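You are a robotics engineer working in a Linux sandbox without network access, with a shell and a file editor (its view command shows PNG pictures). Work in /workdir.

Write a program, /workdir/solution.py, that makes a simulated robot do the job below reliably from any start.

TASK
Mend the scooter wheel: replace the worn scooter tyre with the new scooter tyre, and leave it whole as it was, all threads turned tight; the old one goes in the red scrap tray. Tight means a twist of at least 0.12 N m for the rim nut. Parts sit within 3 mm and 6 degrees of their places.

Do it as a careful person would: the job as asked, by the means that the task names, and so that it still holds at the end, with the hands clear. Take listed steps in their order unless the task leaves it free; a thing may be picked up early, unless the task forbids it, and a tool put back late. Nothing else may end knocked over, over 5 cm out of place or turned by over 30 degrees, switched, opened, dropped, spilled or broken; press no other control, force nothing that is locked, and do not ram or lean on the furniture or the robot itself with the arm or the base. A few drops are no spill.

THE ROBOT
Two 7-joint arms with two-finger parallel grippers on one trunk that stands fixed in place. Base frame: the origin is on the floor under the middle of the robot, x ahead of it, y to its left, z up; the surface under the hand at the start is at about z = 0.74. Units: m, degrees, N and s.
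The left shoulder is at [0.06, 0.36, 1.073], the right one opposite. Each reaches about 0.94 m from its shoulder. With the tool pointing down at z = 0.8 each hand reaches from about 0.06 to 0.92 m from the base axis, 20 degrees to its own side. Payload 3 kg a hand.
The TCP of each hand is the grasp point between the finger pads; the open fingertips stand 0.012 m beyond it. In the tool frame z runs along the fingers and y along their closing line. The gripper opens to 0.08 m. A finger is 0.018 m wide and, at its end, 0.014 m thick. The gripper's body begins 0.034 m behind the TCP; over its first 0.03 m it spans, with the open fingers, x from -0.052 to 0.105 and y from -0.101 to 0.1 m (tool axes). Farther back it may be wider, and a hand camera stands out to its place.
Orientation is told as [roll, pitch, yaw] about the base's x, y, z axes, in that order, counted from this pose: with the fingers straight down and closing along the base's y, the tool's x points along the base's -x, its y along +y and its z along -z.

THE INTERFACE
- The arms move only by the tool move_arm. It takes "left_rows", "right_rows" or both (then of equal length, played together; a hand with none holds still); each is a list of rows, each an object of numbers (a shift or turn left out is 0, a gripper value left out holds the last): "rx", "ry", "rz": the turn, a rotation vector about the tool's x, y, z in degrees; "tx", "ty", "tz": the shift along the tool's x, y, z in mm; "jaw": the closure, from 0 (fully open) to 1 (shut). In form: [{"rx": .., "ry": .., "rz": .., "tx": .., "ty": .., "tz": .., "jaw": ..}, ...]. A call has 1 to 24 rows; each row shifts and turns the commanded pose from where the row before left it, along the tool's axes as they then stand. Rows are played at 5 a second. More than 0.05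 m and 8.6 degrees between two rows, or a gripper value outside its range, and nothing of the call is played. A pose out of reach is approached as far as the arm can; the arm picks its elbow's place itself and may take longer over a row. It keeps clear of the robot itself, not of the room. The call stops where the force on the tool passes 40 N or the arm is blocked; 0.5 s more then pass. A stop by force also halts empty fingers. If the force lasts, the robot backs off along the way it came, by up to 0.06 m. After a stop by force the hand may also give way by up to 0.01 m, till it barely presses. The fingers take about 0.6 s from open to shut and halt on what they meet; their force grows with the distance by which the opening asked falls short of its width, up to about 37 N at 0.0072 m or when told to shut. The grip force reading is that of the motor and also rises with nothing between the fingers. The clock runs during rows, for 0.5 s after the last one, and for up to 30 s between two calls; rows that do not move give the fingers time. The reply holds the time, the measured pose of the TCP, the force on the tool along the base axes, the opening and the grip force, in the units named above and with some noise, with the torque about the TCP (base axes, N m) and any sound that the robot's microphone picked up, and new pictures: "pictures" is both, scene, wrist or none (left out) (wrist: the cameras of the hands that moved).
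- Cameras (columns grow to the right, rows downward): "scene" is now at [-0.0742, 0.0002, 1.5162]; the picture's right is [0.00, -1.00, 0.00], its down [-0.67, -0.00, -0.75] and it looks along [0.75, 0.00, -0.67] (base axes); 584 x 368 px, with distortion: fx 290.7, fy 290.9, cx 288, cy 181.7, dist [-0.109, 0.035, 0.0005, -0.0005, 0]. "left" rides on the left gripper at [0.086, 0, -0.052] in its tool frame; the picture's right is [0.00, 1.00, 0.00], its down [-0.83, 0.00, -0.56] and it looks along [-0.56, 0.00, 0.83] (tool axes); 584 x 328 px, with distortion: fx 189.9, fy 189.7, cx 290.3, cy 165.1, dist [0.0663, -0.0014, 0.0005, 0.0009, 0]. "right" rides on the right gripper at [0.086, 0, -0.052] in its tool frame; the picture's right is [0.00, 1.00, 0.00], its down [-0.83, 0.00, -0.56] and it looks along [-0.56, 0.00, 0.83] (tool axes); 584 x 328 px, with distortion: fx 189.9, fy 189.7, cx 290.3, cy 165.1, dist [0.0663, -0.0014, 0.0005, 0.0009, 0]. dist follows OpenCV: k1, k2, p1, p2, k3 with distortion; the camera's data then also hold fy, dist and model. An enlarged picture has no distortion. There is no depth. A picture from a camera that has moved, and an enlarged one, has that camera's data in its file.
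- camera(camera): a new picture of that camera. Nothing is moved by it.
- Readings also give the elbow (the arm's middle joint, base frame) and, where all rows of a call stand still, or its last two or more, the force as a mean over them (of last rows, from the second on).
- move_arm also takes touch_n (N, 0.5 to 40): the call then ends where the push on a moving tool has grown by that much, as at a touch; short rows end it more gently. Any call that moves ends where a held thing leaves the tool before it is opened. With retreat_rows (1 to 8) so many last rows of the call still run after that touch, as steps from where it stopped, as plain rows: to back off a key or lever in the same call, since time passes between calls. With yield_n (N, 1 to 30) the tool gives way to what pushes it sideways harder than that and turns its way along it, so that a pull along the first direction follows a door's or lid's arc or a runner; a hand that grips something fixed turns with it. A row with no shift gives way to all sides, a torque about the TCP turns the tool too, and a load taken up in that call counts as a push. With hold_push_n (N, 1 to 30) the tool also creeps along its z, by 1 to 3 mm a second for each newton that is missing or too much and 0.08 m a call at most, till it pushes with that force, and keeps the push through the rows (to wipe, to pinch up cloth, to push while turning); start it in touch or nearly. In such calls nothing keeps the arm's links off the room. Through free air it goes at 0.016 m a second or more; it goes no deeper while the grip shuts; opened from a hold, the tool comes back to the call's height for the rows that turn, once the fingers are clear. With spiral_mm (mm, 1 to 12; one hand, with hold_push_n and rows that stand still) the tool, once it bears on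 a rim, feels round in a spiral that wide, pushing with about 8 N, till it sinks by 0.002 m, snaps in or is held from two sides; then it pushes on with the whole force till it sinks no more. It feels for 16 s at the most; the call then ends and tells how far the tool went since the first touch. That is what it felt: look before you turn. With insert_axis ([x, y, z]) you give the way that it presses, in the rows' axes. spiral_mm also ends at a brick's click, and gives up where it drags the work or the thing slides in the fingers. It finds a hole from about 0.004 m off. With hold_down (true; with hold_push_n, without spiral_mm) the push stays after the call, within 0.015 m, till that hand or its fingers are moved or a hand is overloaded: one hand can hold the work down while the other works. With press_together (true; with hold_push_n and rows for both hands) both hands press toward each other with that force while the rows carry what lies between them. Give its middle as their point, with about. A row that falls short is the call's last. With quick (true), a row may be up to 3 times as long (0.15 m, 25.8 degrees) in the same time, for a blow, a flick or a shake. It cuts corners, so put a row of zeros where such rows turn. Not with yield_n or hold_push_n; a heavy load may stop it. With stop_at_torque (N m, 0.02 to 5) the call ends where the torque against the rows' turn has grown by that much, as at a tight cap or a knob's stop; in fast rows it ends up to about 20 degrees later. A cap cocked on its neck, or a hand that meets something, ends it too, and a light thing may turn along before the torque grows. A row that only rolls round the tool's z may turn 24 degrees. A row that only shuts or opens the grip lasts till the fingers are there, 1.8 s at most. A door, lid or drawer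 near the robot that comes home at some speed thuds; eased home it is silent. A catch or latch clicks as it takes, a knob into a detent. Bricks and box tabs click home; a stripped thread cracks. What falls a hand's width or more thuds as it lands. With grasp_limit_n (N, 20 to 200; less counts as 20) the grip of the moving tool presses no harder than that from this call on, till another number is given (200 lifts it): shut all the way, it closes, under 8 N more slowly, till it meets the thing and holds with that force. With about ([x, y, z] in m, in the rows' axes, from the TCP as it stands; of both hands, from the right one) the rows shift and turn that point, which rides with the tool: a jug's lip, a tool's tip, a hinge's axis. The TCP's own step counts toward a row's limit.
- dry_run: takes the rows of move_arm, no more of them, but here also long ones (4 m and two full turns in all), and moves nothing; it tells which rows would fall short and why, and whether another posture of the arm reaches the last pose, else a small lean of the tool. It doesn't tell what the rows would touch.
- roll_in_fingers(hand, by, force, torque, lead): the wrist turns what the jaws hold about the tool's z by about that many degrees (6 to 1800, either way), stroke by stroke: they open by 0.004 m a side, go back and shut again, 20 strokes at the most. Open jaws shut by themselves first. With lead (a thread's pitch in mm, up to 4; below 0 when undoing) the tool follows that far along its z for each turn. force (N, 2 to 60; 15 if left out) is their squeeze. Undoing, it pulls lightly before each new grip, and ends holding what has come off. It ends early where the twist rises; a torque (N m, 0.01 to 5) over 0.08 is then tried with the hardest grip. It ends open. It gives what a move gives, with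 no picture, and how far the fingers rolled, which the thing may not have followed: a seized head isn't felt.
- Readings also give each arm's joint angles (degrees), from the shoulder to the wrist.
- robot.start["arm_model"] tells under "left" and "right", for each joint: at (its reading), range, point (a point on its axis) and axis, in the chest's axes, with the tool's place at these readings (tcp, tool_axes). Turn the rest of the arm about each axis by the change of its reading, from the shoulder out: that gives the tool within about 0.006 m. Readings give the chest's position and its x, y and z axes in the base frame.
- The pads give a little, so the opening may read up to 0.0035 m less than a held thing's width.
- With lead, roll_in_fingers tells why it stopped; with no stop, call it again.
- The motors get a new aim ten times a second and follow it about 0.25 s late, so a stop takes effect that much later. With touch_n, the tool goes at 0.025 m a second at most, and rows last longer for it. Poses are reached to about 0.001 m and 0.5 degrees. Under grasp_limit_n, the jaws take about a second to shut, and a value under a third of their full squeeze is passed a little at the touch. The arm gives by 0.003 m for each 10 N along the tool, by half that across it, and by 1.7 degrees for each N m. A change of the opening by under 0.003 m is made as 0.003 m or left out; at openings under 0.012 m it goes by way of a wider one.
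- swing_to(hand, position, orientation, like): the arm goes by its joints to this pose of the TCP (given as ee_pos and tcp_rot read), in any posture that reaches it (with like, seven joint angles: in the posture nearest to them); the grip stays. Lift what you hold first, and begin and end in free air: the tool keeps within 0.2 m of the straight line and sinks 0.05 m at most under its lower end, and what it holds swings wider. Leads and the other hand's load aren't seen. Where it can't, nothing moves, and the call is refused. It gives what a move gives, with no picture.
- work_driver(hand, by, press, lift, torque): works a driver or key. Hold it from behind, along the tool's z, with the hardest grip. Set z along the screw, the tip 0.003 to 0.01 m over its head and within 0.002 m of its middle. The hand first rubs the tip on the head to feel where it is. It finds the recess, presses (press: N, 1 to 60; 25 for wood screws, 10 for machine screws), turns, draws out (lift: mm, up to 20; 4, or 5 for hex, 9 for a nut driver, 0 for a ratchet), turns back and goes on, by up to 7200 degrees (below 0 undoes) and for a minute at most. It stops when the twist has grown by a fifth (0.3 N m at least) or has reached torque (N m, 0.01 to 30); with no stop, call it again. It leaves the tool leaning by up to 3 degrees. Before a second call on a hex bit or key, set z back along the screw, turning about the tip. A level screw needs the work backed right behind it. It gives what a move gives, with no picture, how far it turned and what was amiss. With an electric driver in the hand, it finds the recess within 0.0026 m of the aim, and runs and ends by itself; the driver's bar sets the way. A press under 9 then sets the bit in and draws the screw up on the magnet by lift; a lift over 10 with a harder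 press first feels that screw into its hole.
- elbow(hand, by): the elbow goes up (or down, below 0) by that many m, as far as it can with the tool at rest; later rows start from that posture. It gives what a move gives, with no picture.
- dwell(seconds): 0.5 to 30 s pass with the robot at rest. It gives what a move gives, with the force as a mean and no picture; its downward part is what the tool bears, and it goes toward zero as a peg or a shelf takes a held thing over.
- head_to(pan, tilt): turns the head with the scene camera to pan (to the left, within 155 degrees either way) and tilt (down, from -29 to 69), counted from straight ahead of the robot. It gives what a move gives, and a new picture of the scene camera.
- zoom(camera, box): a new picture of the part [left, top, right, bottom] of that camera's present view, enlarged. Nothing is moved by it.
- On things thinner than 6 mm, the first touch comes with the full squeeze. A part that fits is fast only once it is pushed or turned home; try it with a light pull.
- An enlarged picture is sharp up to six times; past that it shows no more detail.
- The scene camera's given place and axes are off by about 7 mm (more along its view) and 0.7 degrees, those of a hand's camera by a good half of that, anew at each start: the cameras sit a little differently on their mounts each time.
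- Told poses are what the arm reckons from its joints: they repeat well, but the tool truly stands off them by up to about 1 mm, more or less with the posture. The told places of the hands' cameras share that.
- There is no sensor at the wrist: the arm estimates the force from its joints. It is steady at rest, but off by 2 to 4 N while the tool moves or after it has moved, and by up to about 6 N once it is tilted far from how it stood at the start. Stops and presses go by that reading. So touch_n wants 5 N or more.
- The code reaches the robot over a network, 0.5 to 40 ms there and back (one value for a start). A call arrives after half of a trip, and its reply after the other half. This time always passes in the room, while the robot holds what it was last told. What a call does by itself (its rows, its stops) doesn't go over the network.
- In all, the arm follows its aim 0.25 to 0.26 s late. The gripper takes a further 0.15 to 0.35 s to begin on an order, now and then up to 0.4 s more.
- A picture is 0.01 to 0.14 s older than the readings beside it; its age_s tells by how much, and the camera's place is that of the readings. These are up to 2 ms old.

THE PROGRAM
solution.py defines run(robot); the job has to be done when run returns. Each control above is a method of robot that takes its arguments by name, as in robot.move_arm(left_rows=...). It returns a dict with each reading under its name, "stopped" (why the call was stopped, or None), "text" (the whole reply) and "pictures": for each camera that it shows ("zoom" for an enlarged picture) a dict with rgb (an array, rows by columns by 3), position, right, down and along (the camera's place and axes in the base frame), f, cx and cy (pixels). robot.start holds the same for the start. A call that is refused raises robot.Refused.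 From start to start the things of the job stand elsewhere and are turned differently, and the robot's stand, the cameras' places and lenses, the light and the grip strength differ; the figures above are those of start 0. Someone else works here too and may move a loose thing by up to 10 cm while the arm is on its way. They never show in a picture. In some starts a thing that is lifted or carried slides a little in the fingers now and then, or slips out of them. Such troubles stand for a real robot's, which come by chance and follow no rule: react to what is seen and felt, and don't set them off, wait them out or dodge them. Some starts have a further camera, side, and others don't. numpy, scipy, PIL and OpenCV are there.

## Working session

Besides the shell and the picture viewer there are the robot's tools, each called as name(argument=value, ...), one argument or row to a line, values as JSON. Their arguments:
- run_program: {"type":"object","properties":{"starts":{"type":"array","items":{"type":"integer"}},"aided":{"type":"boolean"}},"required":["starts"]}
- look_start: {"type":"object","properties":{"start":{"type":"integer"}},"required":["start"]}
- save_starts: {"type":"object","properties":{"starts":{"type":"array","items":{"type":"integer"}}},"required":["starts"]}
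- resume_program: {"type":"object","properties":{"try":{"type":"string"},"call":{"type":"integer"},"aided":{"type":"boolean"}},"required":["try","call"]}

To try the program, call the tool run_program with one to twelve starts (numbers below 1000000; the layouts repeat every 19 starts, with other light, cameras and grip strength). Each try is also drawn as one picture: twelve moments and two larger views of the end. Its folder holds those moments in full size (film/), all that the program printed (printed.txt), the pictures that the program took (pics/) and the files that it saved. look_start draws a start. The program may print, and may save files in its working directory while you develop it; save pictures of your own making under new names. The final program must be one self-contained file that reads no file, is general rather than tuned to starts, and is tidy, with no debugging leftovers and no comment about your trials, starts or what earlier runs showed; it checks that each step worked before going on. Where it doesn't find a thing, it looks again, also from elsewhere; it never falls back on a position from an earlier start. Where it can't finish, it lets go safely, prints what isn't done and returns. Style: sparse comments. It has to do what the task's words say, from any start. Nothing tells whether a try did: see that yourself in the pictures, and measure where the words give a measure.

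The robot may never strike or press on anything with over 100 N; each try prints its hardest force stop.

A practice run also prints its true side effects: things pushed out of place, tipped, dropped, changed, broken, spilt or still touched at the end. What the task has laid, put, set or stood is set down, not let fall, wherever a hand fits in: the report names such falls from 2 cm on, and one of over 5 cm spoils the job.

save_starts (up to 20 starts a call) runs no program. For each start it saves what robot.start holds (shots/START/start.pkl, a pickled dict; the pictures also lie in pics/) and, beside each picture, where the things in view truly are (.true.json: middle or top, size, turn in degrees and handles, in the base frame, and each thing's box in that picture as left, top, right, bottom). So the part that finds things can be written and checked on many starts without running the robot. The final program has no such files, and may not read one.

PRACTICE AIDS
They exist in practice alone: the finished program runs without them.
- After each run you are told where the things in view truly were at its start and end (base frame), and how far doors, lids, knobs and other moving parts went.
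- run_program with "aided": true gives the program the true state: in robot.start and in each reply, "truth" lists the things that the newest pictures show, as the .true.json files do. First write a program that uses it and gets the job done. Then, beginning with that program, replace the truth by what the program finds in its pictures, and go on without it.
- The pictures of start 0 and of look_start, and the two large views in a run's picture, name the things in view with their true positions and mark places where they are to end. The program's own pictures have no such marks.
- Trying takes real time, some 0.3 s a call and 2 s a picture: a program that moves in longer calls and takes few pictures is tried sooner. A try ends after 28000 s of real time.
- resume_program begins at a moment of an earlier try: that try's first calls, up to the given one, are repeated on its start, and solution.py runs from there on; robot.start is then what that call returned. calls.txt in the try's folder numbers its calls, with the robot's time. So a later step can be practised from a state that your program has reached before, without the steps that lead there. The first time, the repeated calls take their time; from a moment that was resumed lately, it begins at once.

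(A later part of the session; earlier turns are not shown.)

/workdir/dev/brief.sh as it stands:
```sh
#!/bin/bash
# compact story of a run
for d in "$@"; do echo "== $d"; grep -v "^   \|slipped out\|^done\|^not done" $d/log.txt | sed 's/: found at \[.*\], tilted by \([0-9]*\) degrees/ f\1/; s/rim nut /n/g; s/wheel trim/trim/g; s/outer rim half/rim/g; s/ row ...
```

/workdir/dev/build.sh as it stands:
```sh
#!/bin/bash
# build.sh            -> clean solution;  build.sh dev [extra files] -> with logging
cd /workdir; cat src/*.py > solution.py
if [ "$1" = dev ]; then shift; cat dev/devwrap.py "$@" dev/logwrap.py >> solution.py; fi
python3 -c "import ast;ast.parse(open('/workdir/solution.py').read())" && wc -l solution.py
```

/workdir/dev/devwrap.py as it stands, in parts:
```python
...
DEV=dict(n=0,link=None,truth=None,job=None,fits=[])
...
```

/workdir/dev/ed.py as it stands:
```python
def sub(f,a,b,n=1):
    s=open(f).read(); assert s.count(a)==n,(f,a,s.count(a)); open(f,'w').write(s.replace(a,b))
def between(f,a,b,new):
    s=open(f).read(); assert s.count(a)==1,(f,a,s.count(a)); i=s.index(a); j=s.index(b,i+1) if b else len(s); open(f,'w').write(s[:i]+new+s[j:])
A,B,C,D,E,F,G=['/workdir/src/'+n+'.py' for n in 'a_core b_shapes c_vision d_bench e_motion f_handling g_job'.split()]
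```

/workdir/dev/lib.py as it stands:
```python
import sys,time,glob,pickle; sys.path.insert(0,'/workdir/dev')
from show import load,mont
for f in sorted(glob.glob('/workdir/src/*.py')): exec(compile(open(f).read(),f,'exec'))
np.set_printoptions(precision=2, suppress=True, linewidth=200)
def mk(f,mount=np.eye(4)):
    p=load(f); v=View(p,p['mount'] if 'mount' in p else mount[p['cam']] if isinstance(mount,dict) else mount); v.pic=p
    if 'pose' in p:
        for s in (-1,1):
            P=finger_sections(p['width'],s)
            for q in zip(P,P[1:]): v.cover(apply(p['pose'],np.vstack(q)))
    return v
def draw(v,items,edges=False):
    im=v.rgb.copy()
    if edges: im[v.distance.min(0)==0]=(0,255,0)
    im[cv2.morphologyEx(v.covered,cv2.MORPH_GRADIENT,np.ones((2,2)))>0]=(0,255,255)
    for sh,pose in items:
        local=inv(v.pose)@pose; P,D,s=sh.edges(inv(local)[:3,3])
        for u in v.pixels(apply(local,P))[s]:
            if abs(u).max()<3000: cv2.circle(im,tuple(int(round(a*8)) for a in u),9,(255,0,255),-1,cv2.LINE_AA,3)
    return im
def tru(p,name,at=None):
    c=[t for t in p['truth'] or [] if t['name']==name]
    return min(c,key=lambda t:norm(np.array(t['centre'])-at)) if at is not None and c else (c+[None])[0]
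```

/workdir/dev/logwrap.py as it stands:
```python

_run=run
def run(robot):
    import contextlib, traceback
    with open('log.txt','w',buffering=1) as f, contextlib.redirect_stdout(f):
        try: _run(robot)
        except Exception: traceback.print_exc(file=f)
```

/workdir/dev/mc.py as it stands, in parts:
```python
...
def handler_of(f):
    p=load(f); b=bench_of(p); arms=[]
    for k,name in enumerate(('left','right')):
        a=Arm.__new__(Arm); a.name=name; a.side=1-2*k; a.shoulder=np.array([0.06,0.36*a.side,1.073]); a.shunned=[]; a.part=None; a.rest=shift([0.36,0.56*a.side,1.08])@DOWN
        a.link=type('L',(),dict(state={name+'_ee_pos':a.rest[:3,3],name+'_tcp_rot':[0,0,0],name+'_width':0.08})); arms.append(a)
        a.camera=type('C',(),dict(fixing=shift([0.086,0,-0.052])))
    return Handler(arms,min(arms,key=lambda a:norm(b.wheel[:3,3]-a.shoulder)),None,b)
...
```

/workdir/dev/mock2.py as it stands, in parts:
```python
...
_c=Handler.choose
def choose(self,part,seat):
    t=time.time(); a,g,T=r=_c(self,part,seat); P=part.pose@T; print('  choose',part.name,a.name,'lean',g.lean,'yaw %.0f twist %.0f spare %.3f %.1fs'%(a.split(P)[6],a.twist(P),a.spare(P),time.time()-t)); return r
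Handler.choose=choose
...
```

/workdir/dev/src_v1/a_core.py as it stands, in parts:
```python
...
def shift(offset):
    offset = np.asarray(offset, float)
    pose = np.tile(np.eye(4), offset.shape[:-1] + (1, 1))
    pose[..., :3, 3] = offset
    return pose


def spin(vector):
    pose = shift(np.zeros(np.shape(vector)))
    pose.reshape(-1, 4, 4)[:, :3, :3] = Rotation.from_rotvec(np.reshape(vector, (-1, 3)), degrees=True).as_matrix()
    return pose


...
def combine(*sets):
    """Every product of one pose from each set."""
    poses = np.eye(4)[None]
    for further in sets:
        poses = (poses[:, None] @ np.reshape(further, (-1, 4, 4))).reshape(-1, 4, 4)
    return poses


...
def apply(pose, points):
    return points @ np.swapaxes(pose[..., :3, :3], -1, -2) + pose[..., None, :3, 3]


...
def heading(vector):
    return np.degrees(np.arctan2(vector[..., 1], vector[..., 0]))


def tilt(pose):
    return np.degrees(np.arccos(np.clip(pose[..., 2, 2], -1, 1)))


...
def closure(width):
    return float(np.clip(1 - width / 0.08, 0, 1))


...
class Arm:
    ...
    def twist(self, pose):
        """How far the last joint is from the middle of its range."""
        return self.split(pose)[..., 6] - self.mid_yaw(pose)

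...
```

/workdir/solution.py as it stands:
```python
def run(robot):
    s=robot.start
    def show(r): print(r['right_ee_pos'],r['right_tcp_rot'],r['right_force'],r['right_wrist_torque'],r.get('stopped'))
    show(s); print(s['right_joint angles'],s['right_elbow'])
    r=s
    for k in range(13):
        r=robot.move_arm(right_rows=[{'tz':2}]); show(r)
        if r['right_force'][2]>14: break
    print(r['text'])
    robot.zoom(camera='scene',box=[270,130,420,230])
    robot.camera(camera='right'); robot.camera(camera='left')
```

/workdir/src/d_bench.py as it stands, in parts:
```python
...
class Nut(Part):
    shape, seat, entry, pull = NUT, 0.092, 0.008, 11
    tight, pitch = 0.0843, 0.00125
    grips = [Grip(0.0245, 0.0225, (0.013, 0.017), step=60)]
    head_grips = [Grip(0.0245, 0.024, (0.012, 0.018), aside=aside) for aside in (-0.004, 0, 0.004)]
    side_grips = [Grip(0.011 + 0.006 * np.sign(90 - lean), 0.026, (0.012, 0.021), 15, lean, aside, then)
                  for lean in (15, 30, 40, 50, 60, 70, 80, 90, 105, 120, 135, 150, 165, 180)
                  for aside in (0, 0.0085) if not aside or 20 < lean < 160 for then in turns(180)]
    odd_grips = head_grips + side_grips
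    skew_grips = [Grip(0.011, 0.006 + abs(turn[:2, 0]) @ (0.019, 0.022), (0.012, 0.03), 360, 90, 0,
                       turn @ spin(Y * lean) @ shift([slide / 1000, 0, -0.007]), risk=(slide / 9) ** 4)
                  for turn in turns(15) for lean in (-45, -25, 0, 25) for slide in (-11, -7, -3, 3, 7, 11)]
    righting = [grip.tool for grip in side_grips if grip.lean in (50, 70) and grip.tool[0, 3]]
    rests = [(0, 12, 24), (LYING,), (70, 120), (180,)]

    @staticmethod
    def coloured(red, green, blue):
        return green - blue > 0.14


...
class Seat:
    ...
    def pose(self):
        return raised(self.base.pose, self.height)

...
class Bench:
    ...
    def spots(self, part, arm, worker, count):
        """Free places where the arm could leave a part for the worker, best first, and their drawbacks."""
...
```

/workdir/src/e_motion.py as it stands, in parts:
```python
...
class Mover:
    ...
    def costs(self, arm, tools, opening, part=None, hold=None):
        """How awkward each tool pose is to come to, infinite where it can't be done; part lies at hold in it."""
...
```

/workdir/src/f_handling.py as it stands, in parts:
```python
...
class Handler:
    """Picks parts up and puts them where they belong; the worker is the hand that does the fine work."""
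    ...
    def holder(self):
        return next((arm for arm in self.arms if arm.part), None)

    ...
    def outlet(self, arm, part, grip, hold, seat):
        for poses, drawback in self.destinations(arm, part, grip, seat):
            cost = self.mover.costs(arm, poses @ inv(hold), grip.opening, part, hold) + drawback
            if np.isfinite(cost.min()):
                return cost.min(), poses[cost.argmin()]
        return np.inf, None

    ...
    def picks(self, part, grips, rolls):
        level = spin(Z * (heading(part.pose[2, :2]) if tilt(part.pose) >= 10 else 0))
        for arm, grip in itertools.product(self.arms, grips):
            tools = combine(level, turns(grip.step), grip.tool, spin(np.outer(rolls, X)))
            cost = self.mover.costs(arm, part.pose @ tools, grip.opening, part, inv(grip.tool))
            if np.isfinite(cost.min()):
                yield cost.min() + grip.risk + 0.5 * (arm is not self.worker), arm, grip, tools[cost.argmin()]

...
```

```bash
cd /workdir && sed -i 's/^def choose(self,part,seat):/def choose(self,part,seat,at_a_pinch):/; s/a,g,T=r=_c(self,part,seat)/_,a,g,T=r=_c(self,part,seat,at_a_pinch)/' dev/mock2.py; cat > /tmp/t.py <<'E'
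import sys; __name__='x'
exec(open('/workdir/dev/mc.py').read())
for f in sorted(glob.glob('runs/020_start10[08]/04[3-8]_confirm.pkl')+glob.glob('runs/020_start111/04[3-8]_confirm.pkl'))[::3]:
    h=handler_of(f); nut=[p for p in h.bench.parts if p.shape is NUT][0]; W=h.bench.wheel[:3,3]
    print(f,[(p.name[-5:],(p.centre-W)[:2].round(2).tolist()) for p in h.bench.parts if p.stands]); print((h.bench.spots(nut,h.worker,h.worker,10)[0][:,:2,3]-W[:2]).round(2).tolist())
    R=spin(Z*321)@spin(Y*95); nut.pose=shift([*(W+0.144*spin(Z*166)[:3,0]-0.011*R[:3,2])[:2],TABLE-apply(R,NUT.skin)[:,2].min()])@R
    for step in range(4):
        r=h.choose(nut,None,True)
        if len(r)==1: break
        c,arm,grip,tool=r; oc,goal=h.outlet(arm,nut,grip,inv(grip.tool),None); n=len(list(h.picks(nut,nut.odd_grips,[0])))
        print('   %.1f %.1f'%(c,oc),n,arm.name,grip.lean,(goal[:2,3]-W[:2]),tilt(goal).round(),heading(goal[:3,2]).round()); nut.pose=goal
        if tilt(goal)<30: break
E
python3 /tmp/t.py
```

```text
runs/020_start100/043_confirm.pkl [(' half', [-0.13, 0.15]), (' trim', [-0.13, -0.15]), ('nut 1', [0.03, -0.16]), ('nut 2', [-0.03, -0.17]), ('nut 3', [-0.1, -0.25]), ('nut 4', [0.08, -0.17])]
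[[0.03, -0.17], [-0.1, -0.31], [-0.1, -0.37], [-0.08, -0.49], [0.0, -0.5], [0.07, -0.12], [-0.1, -0.43], [-0.02, 0.14], [-0.15, -0.27], [-0.11, 0.25]]
   8.4 8.2 8 right 105 [-0.08 -0.49] 95.0 -0.0
   8.3 8.2 5 right 90 [-0.08 -0.49] 95.0 -0.0
   8.3 8.2 5 right 90 [-0.08 -0.49] 95.0 -0.0
   8.3 8.2 5 right 90 [-0.08 -0.49] 95.0 -0.0
runs/020_start100/047_confirm.pkl [(' trim', [-0.13, -0.15]), ('nut 1', [0.03, -0.16]), ('nut 2', [-0.03, -0.17]), ('nut 3', [-0.1, -0.25]), ('nut 4', [0.08, -0.17])]
[[0.03, -0.17], [-0.08, 0.18], [-0.08, 0.12], [-0.1, -0.31], [-0.14, 0.17], [-0.1, -0.37], [-0.08, -0.49], [0.0, -0.5], [-0.1, 0.24], [0.07, -0.12]]
   8.4 8.2 10 right 105 [-0.08 -0.49] 95.0 -0.0
   8.2 8.1 5 right 90 [-0.08  0.18] 95.0 135.0
   5.7 5.2 15 right 60 [-0.08  0.18] 24.0 15.0
runs/020_start111/045_confirm.pkl [(' trim', [-0.11, -0.15]), ('nut 1', [0.03, -0.16]), ('nut 2', [0.08, -0.17]), ('nut 3', [-0.1, -0.25]), ('nut 4', [0.0, -0.5])]
[[0.02, -0.16], [-0.08, 0.18], [-0.08, 0.12], [-0.1, -0.3], [-0.14, 0.17], [-0.1, -0.36], [-0.08, -0.49], [-0.1, 0.24], [0.07, -0.12], [-0.14, 0.11]]
   8.4 8.2 10 right 105 [-0.08  0.18] 95.0 150.0
   5.7 4.9 20 right 50 [-0.08  0.18] 24.0 15.0
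```

```bash
cd /workdir && cat > /tmp/t2.py <<'E'
import sys; __name__='x'
exec(open('/workdir/dev/mc.py').read())
h=handler_of('runs/020_start100/043_confirm.pkl'); nut=[p for p in h.bench.parts if p.shape is NUT][0]; W=h.bench.wheel[:3,3]
R=spin(Z*321)@spin(Y*95); nut.pose=shift([*(W+0.144*spin(Z*166)[:3,0]-0.011*R[:3,2])[:2],TABLE-apply(R,NUT.skin)[:,2].min()])@R
c,arm,grip,tool=h.choose(nut,None,True); nut.pose=h.outlet(arm,nut,grip,inv(grip.tool),None)[1]; print(nut.pose)
print(h.mover.costs(arm,combine(nut.pose,Nut.righting),0.026,nut))
for c,a,g,t in h.picks(nut,nut.odd_grips,[0]):
    o=h.outlet(a,nut,g,inv(g.tool),None); print(round(c,2),a.name,g.lean,g.tool[0,3],g.tool[1,1].round(),(180-tilt(nut.pose@t)).round(),a.twist(nut.pose@t).round(),o[0],o[1] is not None and tilt(o[1]))
E
python3 /tmp/t2.py
```

```text
[[ 0.09 -0.    1.    0.66]
 [-0.   -1.   -0.   -0.56]
 [ 1.    0.   -0.09  0.75]
 [ 0.    0.    0.    1.  ]]
[inf inf inf 0.3]
0.31 right 70 0.0085 -1.0 25.0 -27.0 8.379742646320377 95.0
0.18 right 80 0.0085 -1.0 15.0 -27.0 8.256135378473012 95.0
0.09 right 90 0.0085 -1.0 5.0 -27.0 8.183648874548364 95.0
0.1 right 105 0.0085 -1.0 10.0 -27.0 8.196685840243823 95.0
0.29 right 120 0.0085 -1.0 25.0 -27.0 8.38293520108395 95.0
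```

```bash
cd /workdir && cat > /tmp/e.py <<'E'
exec(open('/workdir/dev/ed.py').read())
sub(D,"if grip.lean in (50, 70) and grip.tool[0, 3]]","if 50 <= grip.lean <= 65 + 5 * np.sign(grip.tool[2, 0])]")
E
python3 /tmp/e.py; python3 /tmp/t.py | grep -v '^\[\|^runs'; dev/build.sh dev; python3 dev/mock2.py 3 | tail -3; cat > dev/stress.py <<'E'

# ================= STRESS: let parts go on purpose
STRESS=dict(rng=None,count={},armed=False,limit=1,odds={TRIM:0.3,NUT:1.0,RIM:0.3,TYRE:0})
_pick=Handler.pick
def pick(self,part,seat):
    _pick(self,part,seat); arm=self.holder()
    if STRESS['rng'] is None: STRESS['rng']=np.random.default_rng(int(abs(DEV['job'].head.mount[:3,3]).sum()*1e9)%100000)
    key=(part.name,bool(seat)); n=STRESS['count'].get(key,0); STRESS['count'][key]=n+1
    if arm.grip in part.grips and n<STRESS['limit'] and STRESS['rng'].random()<STRESS['odds'][part.shape]: STRESS['armed']=(5,12) if seat else (2,9)
Handler.pick=pick
_play=Arm.play
def play(self,rows,**k):
    if STRESS['armed'] and self.part and sys._getframe(1).f_code.co_name=='travel':
        n=min(int(STRESS['rng'].integers(*STRESS['armed'])),max(len(rows)-5,0)); STRESS['armed']=False
        rows=[dict(r) for r in rows[:n+4]]; rows[n]['jaw']=closure(self.grip.opening); print('DROP',self.part.name,'row',n)
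    return _play(self,rows,**k)
Arm.play=play
E
dev/build.sh dev dev/stress.py
```

```text
   8.6 8.4 8 right 105 [-0.08 -0.49] 95.0 -60.0
   5.8 5.3 13 right 60 [-0.1  -0.31] 24.0 -0.0
   8.4 8.2 10 right 105 [-0.08  0.18] 95.0 150.0
   5.7 4.9 20 right 50 [-0.08  0.18] 24.0 15.0
   8.4 8.2 10 right 105 [-0.08  0.18] 95.0 150.0
   5.7 4.9 20 right 50 [-0.08  0.18] 24.0 15.0
1536 solution.py
  put wheel trim [0.79  0.13  0.869] yaw -75 lean 0 spare 0.042
press on the wheel trim 866
[-0.19 -0.65  0.  ] [0.49 0.58 0.  ]
1553 solution.py
```

run_program(
  starts=[114,115,117,119,121,123,127,129,130,131,132,138],
  aided=true,
)

```text
start 114: the program ran to its end; ended at 1768 s after 977 calls; force stops 0; side effects: none; picture: runs/022_start114/film.png
truly, at the start (base frame, m): new scooter tyre middle [0.746, 0.354, 0.765], turned 102.0 degrees; outer rim half middle [0.74, 0.03, 0.822], turned -90.0 degrees; wheel trim middle [0.74, 0.03, 0.852], turned -90.0 degrees; worn scooter tyre middle [0.74, 0.03, 0.795], turned -90.0 degrees; red scrap tray top [0.8, -0.3, 0.744], turned -90.0 degrees
truly, at the end (base frame, m): new scooter tyre middle [0.741, 0.031, 0.795], turned -55.0 degrees; outer rim half middle [0.74, 0.031, 0.822], turned 180.0 degrees; rim nut middle [0.764, 0.006, 0.835], turned -34.0 degrees; rim nut middle [0.941, 0.321, 0.749], turned 146.0 degrees; rim nut middle [0.716, 0.054, 0.835], turned 157.0 degrees; rim nut middle [0.716, 0.006, 0.835], turned -72.0 degrees; wheel trim middle [0.614, -0.114, 0.762], turned -109.0 degrees; worn scooter tyre middle [0.797, -0.3, 0.769], turned -146.0 degrees; red scrap tray top [0.799, -0.301, 0.744], turned -90.0 degrees

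start 115: the program ran to its end; ended at 1640 s after 914 calls; force stops 0; side effects: none; picture: runs/022_start115/film.png
truly, at the start (base frame, m): new scooter tyre middle [0.82, 0.436, 0.765], turned -175.0 degrees; outer rim half middle [0.74, 0.08, 0.822], turned -90.0 degrees; wheel trim middle [0.74, 0.08, 0.852], turned -90.0 degrees; worn scooter tyre middle [0.74, 0.08, 0.795], turned -90.0 degrees; red scrap tray top [0.8, -0.25, 0.744], turned -90.0 degrees; scrap tray middle [0.8, -0.25, 0.754], turned -90.0 degrees
truly, at the end (base frame, m): new scooter tyre middle [0.741, 0.08, 0.795], turned 179.0 degrees; outer rim half middle [0.741, 0.08, 0.821], turned 0.0 degrees; wheel trim middle [0.74, 0.08, 0.852], turned -93.0 degrees; worn scooter tyre middle [0.801, -0.25, 0.769], turned -148.0 degrees; red scrap tray top [0.8, -0.25, 0.744], turned -90.0 degrees

start 117: the program ran to its end; ended at 2253 s after 1178 calls; force stops 0; side effects: none; picture: runs/022_start117/film.png
truly, at the start (base frame, m): new scooter tyre middle [0.805, 0.585, 0.765], turned 64.0 degrees; outer rim half middle [0.79, 0.13, 0.822], turned -90.0 degrees; wheel trim middle [0.79, 0.13, 0.852], turned -90.0 degrees; worn scooter tyre middle [0.79, 0.13, 0.795], turned -90.0 degrees; red scrap tray top [0.85, -0.2, 0.744], turned -90.0 degrees; scrap tray middle [0.85, -0.2, 0.754], turned -90.0 degrees
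truly, at the end (base frame, m): new scooter tyre middle [0.79, 0.13, 0.795], turned -135.0 degrees; outer rim half middle [0.79, 0.13, 0.821], turned -180.0 degrees; wheel trim middle [0.79, 0.13, 0.852], turned -90.0 degrees; worn scooter tyre middle [0.851, -0.2, 0.769], turned -147.0 degrees; red scrap tray top [0.85, -0.2, 0.744], turned -90.0 degrees

start 119: the program ran to its end; ended at 1603 s after 862 calls; force stops 0; side effects: none; picture: runs/022_start119/film.png
truly, at the start (base frame, m): new scooter tyre middle [0.779, 0.171, 0.765], turned -19.0 degrees; outer rim half middle [0.74, -0.07, 0.822], turned -90.0 degrees; wheel trim middle [0.74, -0.07, 0.852], turned -90.0 degrees; worn scooter tyre middle [0.74, -0.07, 0.795], turned -90.0 degrees; red scrap tray top [0.8, -0.4, 0.744], turned -90.0 degrees; scrap tray middle [0.8, -0.4, 0.754], turned -90.0 degrees
truly, at the end (base frame, m): new scooter tyre middle [0.74, -0.07, 0.795], turned -106.0 degrees; outer rim half middle [0.74, -0.069, 0.822], turned -90.0 degrees; rim nut middle [0.764, -0.094, 0.834], turned -28.0 degrees; rim nut middle [0.764, -0.046, 0.835], turned 64.0 degrees; rim nut middle [0.851, -0.249, 0.749], turned 61.0 degrees; rim nut middle [0.716, -0.094, 0.835], turned -71.0 degrees; wheel trim middle [0.68, 0.12, 0.762], turned -109.0 degrees; worn scooter tyre middle [0.803, -0.398, 0.769], turned -89.0 degrees; red scrap tray top [0.802, -0.397, 0.744], turned -90.0 degrees

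start 121: the program ran to its end; ended at 1636 s after 893 calls; force stops 0; side effects: none; picture: runs/022_start121/film.png
truly, at the start (base frame, m): new scooter tyre middle [0.819, 0.401, 0.765], turned -59.0 degrees; outer rim half middle [0.74, -0.02, 0.822], turned -90.0 degrees; wheel trim middle [0.74, -0.02, 0.852], turned -90.0 degrees; worn scooter tyre middle [0.74, -0.02, 0.795], turned -90.0 degrees; red scrap tray top [0.8, -0.35, 0.744], turned -90.0 degrees
truly, at the end (base frame, m): new scooter tyre middle [0.74, -0.021, 0.795], turned -150.0 degrees; outer rim half middle [0.74, -0.02, 0.822], turned -90.0 degrees; wheel trim middle [0.74, -0.02, 0.852], turned -120.0 degrees; worn scooter tyre middle [0.8, -0.346, 0.769], turned -154.0 degrees; red scrap tray top [0.8, -0.348, 0.744], turned -91.0 degrees

start 123: the program ran to its end; ended at 1557 s after 844 calls; force stops 0; side effects: none; picture: runs/022_start123/film.png
truly, at the start (base frame, m): new scooter tyre middle [0.792, 0.461, 0.765], turned -66.0 degrees; outer rim half middle [0.79, 0.13, 0.822], turned -90.0 degrees; wheel trim middle [0.79, 0.13, 0.852], turned -90.0 degrees; worn scooter tyre middle [0.79, 0.13, 0.795], turned -90.0 degrees; red scrap tray top [0.85, -0.2, 0.744], turned -90.0 degrees
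truly, at the end (base frame, m): new scooter tyre middle [0.79, 0.13, 0.795], turned -105.0 degrees; outer rim half middle [0.79, 0.131, 0.822], turned -90.0 degrees; wheel trim middle [0.79, 0.13, 0.852], turned -91.0 degrees; worn scooter tyre middle [0.853, -0.2, 0.769], turned -147.0 degrees; red scrap tray top [0.85, -0.2, 0.744], turned -90.0 degrees

start 127: the program ran to its end; ended at 2012 s after 1118 calls; force stops 1, the hardest at 47 N; side effects: none; picture: runs/022_start127/film.png
truly, at the start (base frame, m): new scooter tyre middle [0.809, 0.322, 0.765], turned -141.0 degrees; outer rim half middle [0.74, -0.07, 0.822], turned -90.0 degrees; wheel trim middle [0.74, -0.07, 0.852], turned -90.0 degrees; worn scooter tyre middle [0.74, -0.07, 0.795], turned -90.0 degrees; red scrap tray top [0.8, -0.4, 0.744], turned -90.0 degrees; scrap tray middle [0.8, -0.4, 0.754], turned -90.0 degrees
truly, at the end (base frame, m): new scooter tyre middle [0.74, -0.07, 0.795], turned 126.0 degrees; outer rim half middle [0.739, -0.069, 0.822], turned -90.0 degrees; wheel trim middle [0.74, -0.07, 0.852], turned -112.0 degrees; worn scooter tyre middle [0.8, -0.398, 0.769], turned -91.0 degrees; red scrap tray top [0.804, -0.396, 0.744], turned -92.0 degrees

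start 129: the program ran to its end; ended at 1612 s after 839 calls; force stops 0; side effects: none; picture: runs/022_start129/film.png
truly, at the start (base frame, m): new scooter tyre middle [0.746, 0.341, 0.765], turned 147.0 degrees; outer rim half middle [0.74, 0.03, 0.822], turned -90.0 degrees; wheel trim middle [0.74, 0.03, 0.852], turned -90.0 degrees; worn scooter tyre middle [0.74, 0.03, 0.795], turned -90.0 degrees; red scrap tray top [0.8, -0.3, 0.744], turned -90.0 degrees
truly, at the end (base frame, m): new scooter tyre middle [0.739, 0.03, 0.795], turned -9.0 degrees; outer rim half middle [0.74, 0.03, 0.822], turned -91.0 degrees; wheel trim middle [0.74, 0.03, 0.852], turned -90.0 degrees; worn scooter tyre middle [0.8, -0.298, 0.769], turned -150.0 degrees; red scrap tray top [0.8, -0.3, 0.744], turned -90.0 degrees

start 130: the program ran to its end; ended at 1439 s after 807 calls; force stops 0; side effects: none; picture: runs/022_start130/film.png
truly, at the start (base frame, m): new scooter tyre middle [0.728, 0.315, 0.765], turned 53.0 degrees; outer rim half middle [0.74, -0.07, 0.822], turned -90.0 degrees; wheel trim middle [0.74, -0.07, 0.852], turned -90.0 degrees; worn scooter tyre middle [0.74, -0.07, 0.795], turned -90.0 degrees; red scrap tray top [0.8, -0.4, 0.744], turned -90.0 degrees; scrap tray middle [0.8, -0.4, 0.754], turned -90.0 degrees
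truly, at the end (base frame, m): new scooter tyre middle [0.74, -0.069, 0.795], turned -115.0 degrees; outer rim half middle [0.74, -0.07, 0.822], turned -90.0 degrees; wheel trim middle [0.74, -0.07, 0.852], turned -90.0 degrees; worn scooter tyre middle [0.799, -0.397, 0.769], turned -90.0 degrees; red scrap tray top [0.8, -0.4, 0.744], turned -90.0 degrees

start 131: the program ran to its end; ended at 2158 s after 1163 calls; force stops 0; side effects: none; picture: runs/022_start131/film.png
truly, at the start (base frame, m): new scooter tyre middle [0.752, 0.293, 0.765], turned 20.0 degrees; outer rim half middle [0.74, -0.02, 0.822], turned -90.0 degrees; wheel trim middle [0.74, -0.02, 0.852], turned -90.0 degrees; worn scooter tyre middle [0.74, -0.02, 0.795], turned -90.0 degrees; red scrap tray top [0.8, -0.35, 0.744], turned -90.0 degrees; scrap tray middle [0.8, -0.35, 0.754], turned -90.0 degrees
truly, at the end (base frame, m): new scooter tyre middle [0.74, -0.019, 0.795], turned -121.0 degrees; outer rim half middle [0.74, -0.019, 0.822], turned 180.0 degrees; wheel trim middle [0.74, -0.02, 0.852], turned -150.0 degrees; worn scooter tyre middle [0.803, -0.348, 0.769], turned -153.0 degrees; red scrap tray top [0.803, -0.35, 0.744], turned -90.0 degrees

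start 132: the program ran to its end; ended at 1645 s after 980 calls; force stops 0; side effects: none; picture: runs/022_start132/film.png
truly, at the start (base frame, m): new scooter tyre middle [0.748, 0.33, 0.765], turned -121.0 degrees; outer rim half middle [0.74, 0.03, 0.822], turned -90.0 degrees; wheel trim middle [0.74, 0.03, 0.852], turned -90.0 degrees; worn scooter tyre middle [0.74, 0.03, 0.795], turned -90.0 degrees; red scrap tray top [0.8, -0.3, 0.744], turned -90.0 degrees; scrap tray middle [0.8, -0.3, 0.754], turned -90.0 degrees
truly, at the end (base frame, m): new scooter tyre middle [0.741, 0.031, 0.795], turned 92.0 degrees; outer rim half middle [0.741, 0.031, 0.822], turned 90.0 degrees; wheel trim middle [0.74, 0.03, 0.852], turned -90.0 degrees; worn scooter tyre middle [0.799, -0.299, 0.769], turned -153.0 degrees; red scrap tray top [0.8, -0.3, 0.744], turned -90.0 degrees

start 138: the program ran to its end; ended at 1580 s after 855 calls; force stops 1, the hardest at 46 N; side effects: none; picture: runs/022_start138/film.png
truly, at the start (base frame, m): new scooter tyre middle [0.779, 0.171, 0.765], turned -19.0 degrees; outer rim half middle [0.74, -0.07, 0.822], turned -90.0 degrees; wheel trim middle [0.74, -0.07, 0.852], turned -90.0 degrees; worn scooter tyre middle [0.74, -0.07, 0.795], turned -90.0 degrees; red scrap tray top [0.8, -0.4, 0.744], turned -90.0 degrees
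truly, at the end (base frame, m): new scooter tyre middle [0.74, -0.069, 0.795], turned -107.0 degrees; outer rim half middle [0.739, -0.069, 0.822], turned -90.0 degrees; wheel trim middle [0.74, -0.07, 0.852], turned -90.0 degrees; worn scooter tyre middle [0.802, -0.398, 0.769], turned -90.0 degrees; red scrap tray top [0.8, -0.4, 0.744], turned -90.0 degrees
```

```bash
cd /workdir && dev/brief.sh runs/022_* 2>&1 | cut -c1-220 | head -150
```

```text
== runs/022_start114
|D:trim|trim f0|D:n1|n1 f100|the n1 lies where no hand can take it; going on for now|D:n2|n2 f23|D:n3|n3 f148|n3 f95|n3 f0|D:n4|n4 f0|D:rim|rim f0|n1: the left hand cannot get to [0.817 0.265 0.912] that way|n1 f100|the 

== runs/022_start115
|D:n1|n1 f96|trim f0|n1 f91|n1 f0|D:n2|n2 f0|n2: the fingers met something on their way to it|n2 f0|n2: the fingers met something on their way to it|n2 f0|D:n3|n3 f0|D:n4|n4 f93|n4 f0|D:rim|rim f57|n1: it is not seen whe

== runs/022_start117
|D:n1|n1 f0|D:n2|n2 f0|D:n3|n3 f96|n3: the jaws stopped at 0.0800 m, which is not its width|n3 f95|n3: the fingers met something on their way to it|n3 f91|n3: the jaws stopped at 0.0800 m, which is not its width|n3 f96|n

== runs/022_start119
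trim f0|D:trim|trim f0|D:n1|n1 f0|D:n2|n2 f96|n2 f95|n2 f96|n2 f95|n2 f0|D:n3|n3 f100|n3 f0|D:n4|n4 f179|n4: something lies on its spot|n4 f95|n4 f0|D:n2|n2 f0|D:n3|n3 f94|n3 f93|n3 f93|n3: the fingers met something on t

== runs/022_start121
|D:n1|n1 f94|n1 f92|n1 f0|D:n2|n2 f0|D:n3|n3 f0|D:n4|n4 f95|n4 f97|n4 f96|n4 f0|D:rim|rim f0|D:n1|n1 f0|D:n2|n2 f0|D:n3|n3 f94|n3 f96|n3 f0|D:n4|n4 f0|D:trim|trim f15|

== runs/022_start123
|D:n1|n1 f0|D:n2|n2 f94|n2 f0|D:n3|n3 f0|D:n4|n4 f0|rim: it does not go onto its seat|rim: it does not go onto its seat|D:n1|n1 f0|D:n2|n2 f0|n2 f0|D:n3|n3 f98|n3 f0|D:n4|n4 f97|n4 f0|

== runs/022_start127
|D:n1|n1 f0|D:n2|n2 f93|n2 f92|n2 f97|n2 f0|D:n3|n3 f85|n3: it is not seen where it should be|n3 f96|n3 f96|n3 f91|n3: the fingers met something on their way to it|n3 f95|n3 f93|n3 f92|n3 f90|n3 f0|D:n4|n4 f180|n4 f96|n4

== runs/022_start129
|D:n1|n1 f0|D:n2|n2 f95|n2 f92|n2 f0|D:n3|n3 f0|D:n4|n4 f0|n1: it is not seen where it should be|n1 f0|D:n2|n2 f94|n2: it cannot be stood up the way it is held|n2 f96|n2 f0|D:n3|n3 f0|D:n4|n4 f0|n4 f0|

== runs/022_start130
|D:n1|n1 f0|D:n2|n2 f0|D:n3|n3 f0|D:n4|n4 f0|D:rim|rim f0|D:n2|n2 f0|D:n3|n3 f98|n3 f96|n3 f0|D:n4|n4 f0|

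== runs/022_start131
|D:n1|n1 f0|D:n2|n2 f0|D:n3|n3 f97|n3 f97|the n3 lies where no hand can take it; going on for now|D:n4|n4 f180|the n4 lies where no hand can take it; going on for now|D:rim|rim f21|n3 f178|n3 f97|n3 f101|n3: the fingers 

== runs/022_start132
|D:n1|n1 f98|n1 f96|n1 f0|D:n2|n2 f0|D:n3|n3 f0|D:n4|n4 f0|D:rim|rim f179|D:n1|n1 f95|n1 f90|n1 f0|D:n3|n3 f0|

== runs/022_start138
|D:n1|n1 f94|n1 f0|D:n2|n2 f90|the n2 lies where no hand can take it; going on for now|D:n3|n3 f102|n3 f0|D:n4|n4 f90|the n4 lies where no hand can take it; going on for now|n2 f97|n2 f96|n2 f100|n2 f0|n4 f0|new tyre: st
```

```bash
cd /workdir && wc -l src/*.py && cat src/a_core.py src/b_shapes.py
```

```text
  246 src/a_core.py
  103 src/b_shapes.py
  183 src/c_vision.py
  215 src/d_bench.py
  190 src/e_motion.py
  372 src/f_handling.py
  147 src/g_job.py
 1456 total
"""Mend the scooter wheel: trim, nuts, rim half and worn tyre come off, then all goes back on with the new tyre.

Poses are 4 x 4 matrices in the base frame (m, degrees). A part's frame is at the middle of its foot, z up its axis.
"""
import contextlib
import itertools
from operator import itemgetter

import cv2
import numpy as np
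from numpy.linalg import inv, norm
from scipy.optimize import least_squares
from scipy.spatial.transform import Rotation

TABLE = 0.74
HOVER = 0.045
X, Y, Z = np.eye(3)
DOWN = np.diag([-1.0, 1.0, -1.0, 1.0])


class Failed(Exception):
    """A step cannot be done."""


class Mishap(Exception):
    """A part left the fingers or its place, or the hand met something; the step is tried again."""


# ---------------------------------------------------------------- geometry

def shift(offset):
    offset = np.asarray(offset, float)
    pose = np.tile(np.eye(4), offset.shape[:-1] + (1, 1))
    pose[..., :3, 3] = offset
    return pose


def spin(vector):
    pose = shift(np.zeros(np.shape(vector)))
    pose.reshape(-1, 4, 4)[:, :3, :3] = Rotation.from_rotvec(np.reshape(vector, (-1, 3)), degrees=True).as_matrix()
    return pose


def nudge(change):
    """The small motion given as (x, y, z in mm, turn about x, y, z in degrees)."""
    return shift(change[..., :3] / 1000) @ spin(change[..., 3:])


def turns(step, span=360):
    return spin(np.arange(0, span, step)[:, None] * Z)


def combine(*sets):
    """Every product of one pose from each set."""
    poses = np.eye(4)[None]
    for further in sets:
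        poses = (poses[:, None] @ np.reshape(further, (-1, 4, 4))).reshape(-1, 4, 4)
    return poses


def raised(pose, height):
    return shift(Z * height) @ pose


def backed(tool, distance):
    return tool @ shift(-Z * distance)


def upright(pose):
    return shift(pose[:3, 3]) @ spin(Z * heading(pose[:3, 0]))


def apply(pose, points):
    return points @ np.swapaxes(pose[..., :3, :3], -1, -2) + pose[..., None, :3, 3]


def unit(vector):
    return vector / np.maximum(norm(vector, axis=-1, keepdims=True), 1e-12)


def wrap(angle, period=360.0):
    return (angle + period / 2) % period - period / 2


def heading(vector):
    return np.degrees(np.arctan2(vector[..., 1], vector[..., 0]))


def tilt(pose):
    return np.degrees(np.arccos(np.clip(pose[..., 2, 2], -1, 1)))


def apart(a, b, axes=3):
    return norm(a[..., :axes, 3] - b[..., :axes, 3], axis=-1)


def askew(a, b):
    return np.degrees(np.arccos(np.clip(((a[..., :3, :3] * b[..., :3, :3]).sum((-1, -2)) - 1) / 2, -1, 1)))


def lack(value, wanted):
    return np.maximum(wanted - value, 0)


def grid(*axes):
    return np.stack(np.meshgrid(*axes, indexing='ij'), -1).reshape(-1, len(axes)).astype(float)


def patch(centre, radius, step, heights):
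    span = np.arange(-radius, radius + step / 2, step)
    return grid(centre[0] + span, centre[1] + span, heights)


# ---------------------------------------------------------------- arms

def finger_sections(width, side):
    sections = [(0.012, 0.013), (0.004, 0.013), (-0.005, 0.015), (-0.014, 0.019), (-0.024, 0.023), (-0.034, 0.027)]
    return [grid(np.linspace(-0.009, 0.009, 5), side * (width / 2 + np.linspace(0, thick, 3)), [z])
            for z, thick in sections]


HAND_BODY = np.vstack([grid(np.linspace(-0.02, 0.02, 5), np.linspace(-0.09, 0.09, 19), [-0.034]),
                       grid([-0.028, 0, 0.028], np.linspace(-0.102, 0.102, 13), [-0.044]),
                       grid([-0.033, 0.033], np.linspace(-0.104, 0.104, 9), [-0.07, -0.1]),
                       grid([-0.052, -0.04, 0.052], [-0.03, 0, 0.03], [-0.043]),
                       grid([-0.052, 0.052], [-0.03, 0, 0.03], [-0.07, -0.11, -0.16]),
                       grid([-0.065, 0, 0.065], [-0.05, 0, 0.05], [-0.207]),
                       *[grid([x], [-0.022, 0, 0.022], [z])
                         for x, z in ((0.075, -0.058), (0.098, -0.044), (0.112, -0.066))]])


def hand_points(width):
    return np.vstack(finger_sections(width, -1) + finger_sections(width, 1) + [HAND_BODY])


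def closure(width):
    return float(np.clip(1 - width / 0.08, 0, 1))


def rows_along(way):
    steps = inv(way[:-1]) @ way[1:]
    values = np.c_[1000 * steps[:, :3, 3], Rotation.from_matrix(steps[:, :3, :3]).as_rotvec(degrees=True)]
    return [dict(zip(('tx', 'ty', 'tz', 'rx', 'ry', 'rz'), row)) for row in values.tolist()]


class Link:
    """The robot, its newest readings and the last sound that it heard."""

    def __init__(self, robot):
        self.robot, self.state, self.sound = robot, dict(robot.start), ''

    def call(self, control, **arguments):
        try:
            reply = getattr(self.robot, control)(**arguments)
        except self.robot.Refused as refusal:
            raise Mishap(f'{control} was refused: {refusal}') from refusal
        self.state.update(reply)
        self.sound = next((text for text in reply['text'].splitlines() if text.startswith('heard')), self.sound)
        return reply


class Arm:
    """An arm, with the part it holds, the grip used and the part's pose in the tool's frame (hold)."""

    def __init__(self, link, name):
        self.link, self.name = link, name
        self.side = 1 if name == 'left' else -1
        self.shoulder = np.array([0.06, 0.36 * self.side, 1.073])
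        self.rest = shift([0.36, 0.56 * self.side, 1.08]) @ DOWN
        self.camera = Camera(link, name, self)
        self.part = self.grip = self.hold = self.posture = None
        self.shunned = []

    def reading(self, name):
        return np.array(self.link.state[f'{self.name}_{name}'], float)

    @property
    def pose(self):
        pose = shift(self.reading('ee_pos'))
        pose[:3, :3] = Rotation.from_euler('xyz', self.reading('tcp_rot'), degrees=True).as_matrix()
        return pose @ DOWN

    @property
    def width(self):
        return float(self.reading('width'))

    def above(self, pose):
        return self.pose[2, 3] - pose[2, 3]

    def mid_yaw(self, pose):
        return heading(pose[..., :3, 3] - self.shoulder) - 45 * self.side

    def split(self, pose):
        """Position, lean and yaw of a tool pose, the yaw counted within the wrist's range."""
        lean = unit(np.cross(-Z, pose[..., :3, 2])) * (180 - tilt(pose))[..., None]
        yaw = self.mid_yaw(pose) + wrap(heading((spin(-lean) @ pose @ DOWN)[..., :3, 0]) - self.mid_yaw(pose))
        return np.concatenate([pose[..., :3, 3], lean, yaw[..., None]], -1)

    def twist(self, pose):
        """How far the last joint is from the middle of its range."""
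        return self.split(pose)[..., 6] - self.mid_yaw(pose)

    def spare(self, pose):
        """How much farther the arm could stretch."""
        along = pose[..., :3, 2]
        wrist = pose[..., :3, 3] - 0.207 * along - self.shoulder
        axial = (wrist * along).sum(-1)
        return 0.7193 - np.hypot(axial, norm(wrist - axial[..., None] * along, axis=-1) - 0.088)

    def way(self, start, goal, step):
        a, b = self.split(start), self.split(goal)
        change = b - a
        q = np.linspace(a, b, int(max(norm(change[:3]) / step, (norm(change[3:6]) + abs(change[6])) / 8)) + 2)
        return shift(q[:, :3]) @ spin(q[:, 3:6]) @ spin(q[:, 6:] * Z) @ DOWN

    def reaches(self, way):
        rows = rows_along(way[np.unique(np.linspace(0, len(way) - 1, 25).astype(int))])
        return 'every row is in reach' in self.link.call('dry_run', **{f'{self.name}_rows': rows})['text']

    def play(self, rows, **options):
        """Plays rows; True where a touch that was asked for ended them."""
        for first in range(0, len(rows), 24):
            stopped = self.link.call('move_arm', **{f'{self.name}_rows': rows[first:first + 24]}, **options)['stopped']
            dropped = 'left the tool' in (stopped or '')
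            if self.part:
                self.part.pose = self.pose @ self.hold
                if dropped or not self.grip.holds(self.width):
                    self.part.fallen, self.part = True, None
                    raise Mishap('it slipped out of the fingers')
            if stopped and (dropped or 'touch_n' not in options):
                raise Mishap(stopped)
            if stopped:
                return True
        return False

    def move(self, goal, step=0.04, **options):
        return self.play(rows_along(self.way(self.pose, goal, step)), **options)

    def jaws(self, width, force=200):
        self.play([{'jaw': closure(width)}], grasp_limit_n=force)
        return self.width

    def withdraw(self):
        start = self.pose
        clear = backed(start, 0.008)
        self.play(rows_along(self.way(start, clear, 0.003)) + rows_along(self.way(clear, backed(start, HOVER), 0.013)))


# ---------------------------------------------------------------- shapes (mm)

def ring(radius, z, count, bulge=0.0, centre=(0, 0)):
    """Edge samples (place, direction, bulge); with a bulge, the edge is the outline of a tube that thick."""
    angle = np.linspace(0, 2 * np.pi, count, endpoint=False)
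    cos, sin, one = np.cos(angle), np.sin(angle), np.ones(count)
    return np.c_[centre[0] + radius * cos, centre[1] + radius * sin, z * one, -sin, cos, 0 * one, bulge * one]


def line(start, end, count, bulge=0.0):
    places = np.linspace(start, end, count + 2)[1:-1]
    return np.c_[places, np.tile(np.r_[unit(np.subtract(end, start)), bulge], (count, 1))]


def flanks(radius, low, high, count):
    return np.vstack([line(Z * low, Z * high, count, side * radius) for side in (-1, 1)])


def corners(radius, z, sides, first=0.0):
    return apply(spin(Z * first), ring(radius, z, sides)[:, :3])


def polygon(points, count):
    return np.vstack([line(a, b, count) for a, b in zip(points, np.roll(points, 1, 0))])


class Shape:
    """A round or square body with a profile of (radius, height) points, and the edges that pictures show of it."""
    CELL, PAD = 0.00025, 0.03

    def __init__(self, profile, *edges, period=0, square=False):
        profile = np.array(profile) / 1000
        self.radius, self.height = profile.max(0)
        self.period, self.square = period, square
        self.middle = shift(Z * self.height / 2)
        self.flip = self.middle @ spin(Y * 180) @ inv(self.middle)
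        self.skin = np.vstack([ring(r, z, 8 + int(400 * r))[:, :3] for r, z in profile])
        size = np.array([self.height + 2 * self.PAD, self.radius + self.PAD]) / self.CELL
        solid = np.zeros(size.astype(int), np.uint8)
        cv2.fillPoly(solid, [np.round((profile + [0, self.PAD]) / self.CELL).astype(np.int32)], 1)
        self.field = self.CELL * (cv2.distanceTransform(1 - solid, cv2.DIST_L2, 5)
                                  - cv2.distanceTransform(solid, cv2.DIST_L2, 5))
        if edges:
            edges = np.vstack(edges)
            self.places, self.directions, self.bulges = edges[:, :3] / 1000, edges[:, 3:6], edges[:, 6:] / 1000
            self.shown = self.sight_table()

    def across(self, points):
        return (np.maximum if self.square else np.hypot)(abs(points[..., 0]), abs(points[..., 1]))

    def gap(self, points):
        """Signed distance from the body of points in its frame; rough beyond PAD."""
        row, column = (points[..., 2] + self.PAD) / self.CELL + 0.5, self.across(points) / self.CELL + 0.5
        near_row, near_column = np.clip(row, 0, len(self.field) - 1), np.minimum(column, self.field.shape[1] - 1)
        beyond = np.maximum(abs(row - near_row), column - near_column)
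        return self.field[near_row.astype(int), near_column.astype(int)] + self.CELL * beyond

    def sight_table(self):
        polar, azimuth = np.radians(grid(np.arange(2.5, 180, 5), np.arange(-175, 180, 10))).T
        sight = np.c_[np.sin(polar) * np.cos(azimuth), np.sin(polar) * np.sin(azimuth), np.cos(polar)][:, None]
        places = self.places + self.bulges * unit(np.cross(self.directions, sight))
        shown = True
        for distance in np.geomspace(0.001, 2 * self.radius + self.height, 28):
            shown = shown & (self.gap(places + distance * sight) > -0.0006)
        return shown.reshape(36, 36, -1)

    def edges(self, eyes, stride=1):
        """Places, directions and visibility of the edges, for eyes given in the body's frame."""
        index = np.arange(0, len(self.places), stride)
        sight = unit(eyes[..., None, :] - self.places[index])
        places = self.places[index] + self.bulges[index] * unit(np.cross(self.directions[index], sight))
        polar = (np.arccos(sight[..., 2]) * 35.999 / np.pi).astype(int)
        azimuth = (18 + np.arctan2(sight[..., 1], sight[..., 0]) * 17.999 / np.pi).astype(int)
        return places, self.directions[index], self.shown[polar, azimuth, index]


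STUDS = np.array([[24, 24], [-24, -24], [24, -24], [-24, 24]])

TRIM = Shape([(54, 0), (57, 0), (50, 25.3), (47, 28), (17, 28), (17, 42), (15, 44), (0, 44), (0, 25), (6.3, 25),
              (6.3, 17), (9.5, 17), (9.5, 25), (47, 24)],
             ring(41.9, 28, 48), ring(36, 28, 48), ring(47, 28, 24), ring(50, 25.3, 24), ring(57, 0, 48),
             ring(15, 44, 16), ring(17, 42, 16), flanks(17, 28, 42, 3),
             ring(54, 0, 36), ring(9.5, 17, 16), ring(6.3, 17, 16))
RIM = Shape([(43.3, 0), (47.3, 0), (49, 12), (63, 12), (63, 16), (15, 16), (15, 28), (6.5, 28), (6.5, 12), (43.3, 12)],
            ring(63, 15, 60), ring(63, 12, 40), ring(15, 27, 20), ring(7.5, 27.5, 12), ring(6.5, 12, 12),
            ring(47.3, 0.3, 28), ring(43.3, 0.3, 28),
            *[ring(4.7, z, 12, centre=stud) for stud in STUDS for z in (12, 16)], period=90)
NUT = Shape([(4.2, 0), (9.5, 0), (9.5, 1.6), (7.9, 2.2), (7.9, 20), (7.2, 22), (4.2, 22)],
            ring(9.5, 0.6, 28), ring(4.25, 0, 16), polygon(corners(4.9, 22, 6), 3), polygon(corners(8, 22, 6), 4),
            *[line(foot, foot + 18 * Z, 5) for foot in corners(8.4, 2, 6)], period=60)
TYRE = Shape([(50, 2), (56, 0), (79, 0), (92, 6), (99, 20), (99, 30), (92, 44), (79, 50), (56, 50), (50, 48)],
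             ring(49.5, 47.5, 60), ring(49.5, 3, 40), ring(75.2, 26.8, 80, bulge=25), ring(66.7, 50, 30))
NUT_SET = Shape([(0, 0), (6, 0), (6, 30), (0, 30)],
                *[ring(r, z, 16, centre=stud) for stud in STUDS for r, z in ((9.5, 0.6), (7.5, 22), (4.5, 22))])
HUB = Shape([(0, 0), (63, 0), (63, 30), (48, 30), (48, 53), (6, 53), (6, 112), (4.5, 114), (0, 114)])
STUD = Shape([(0, 0), (4, 0), (4, 100), (0, 100)])
PLATE = Shape([(0, 0), (75, 0), (75, 9), (0, 9)], square=True)
CARD = Shape([(0, 0), (330, 0), (300, 270), (0, 270)], square=True)
TRAY = Shape([(0, 0), (120, 0), (120, 28), (115, 28), (115, 4), (0, 4)],
             *[polygon(corners(half * np.sqrt(2), z, 4, 45), 20) for half, z in ((120, 28), (115, 28), (120, 0))],
             period=90, square=True)
```

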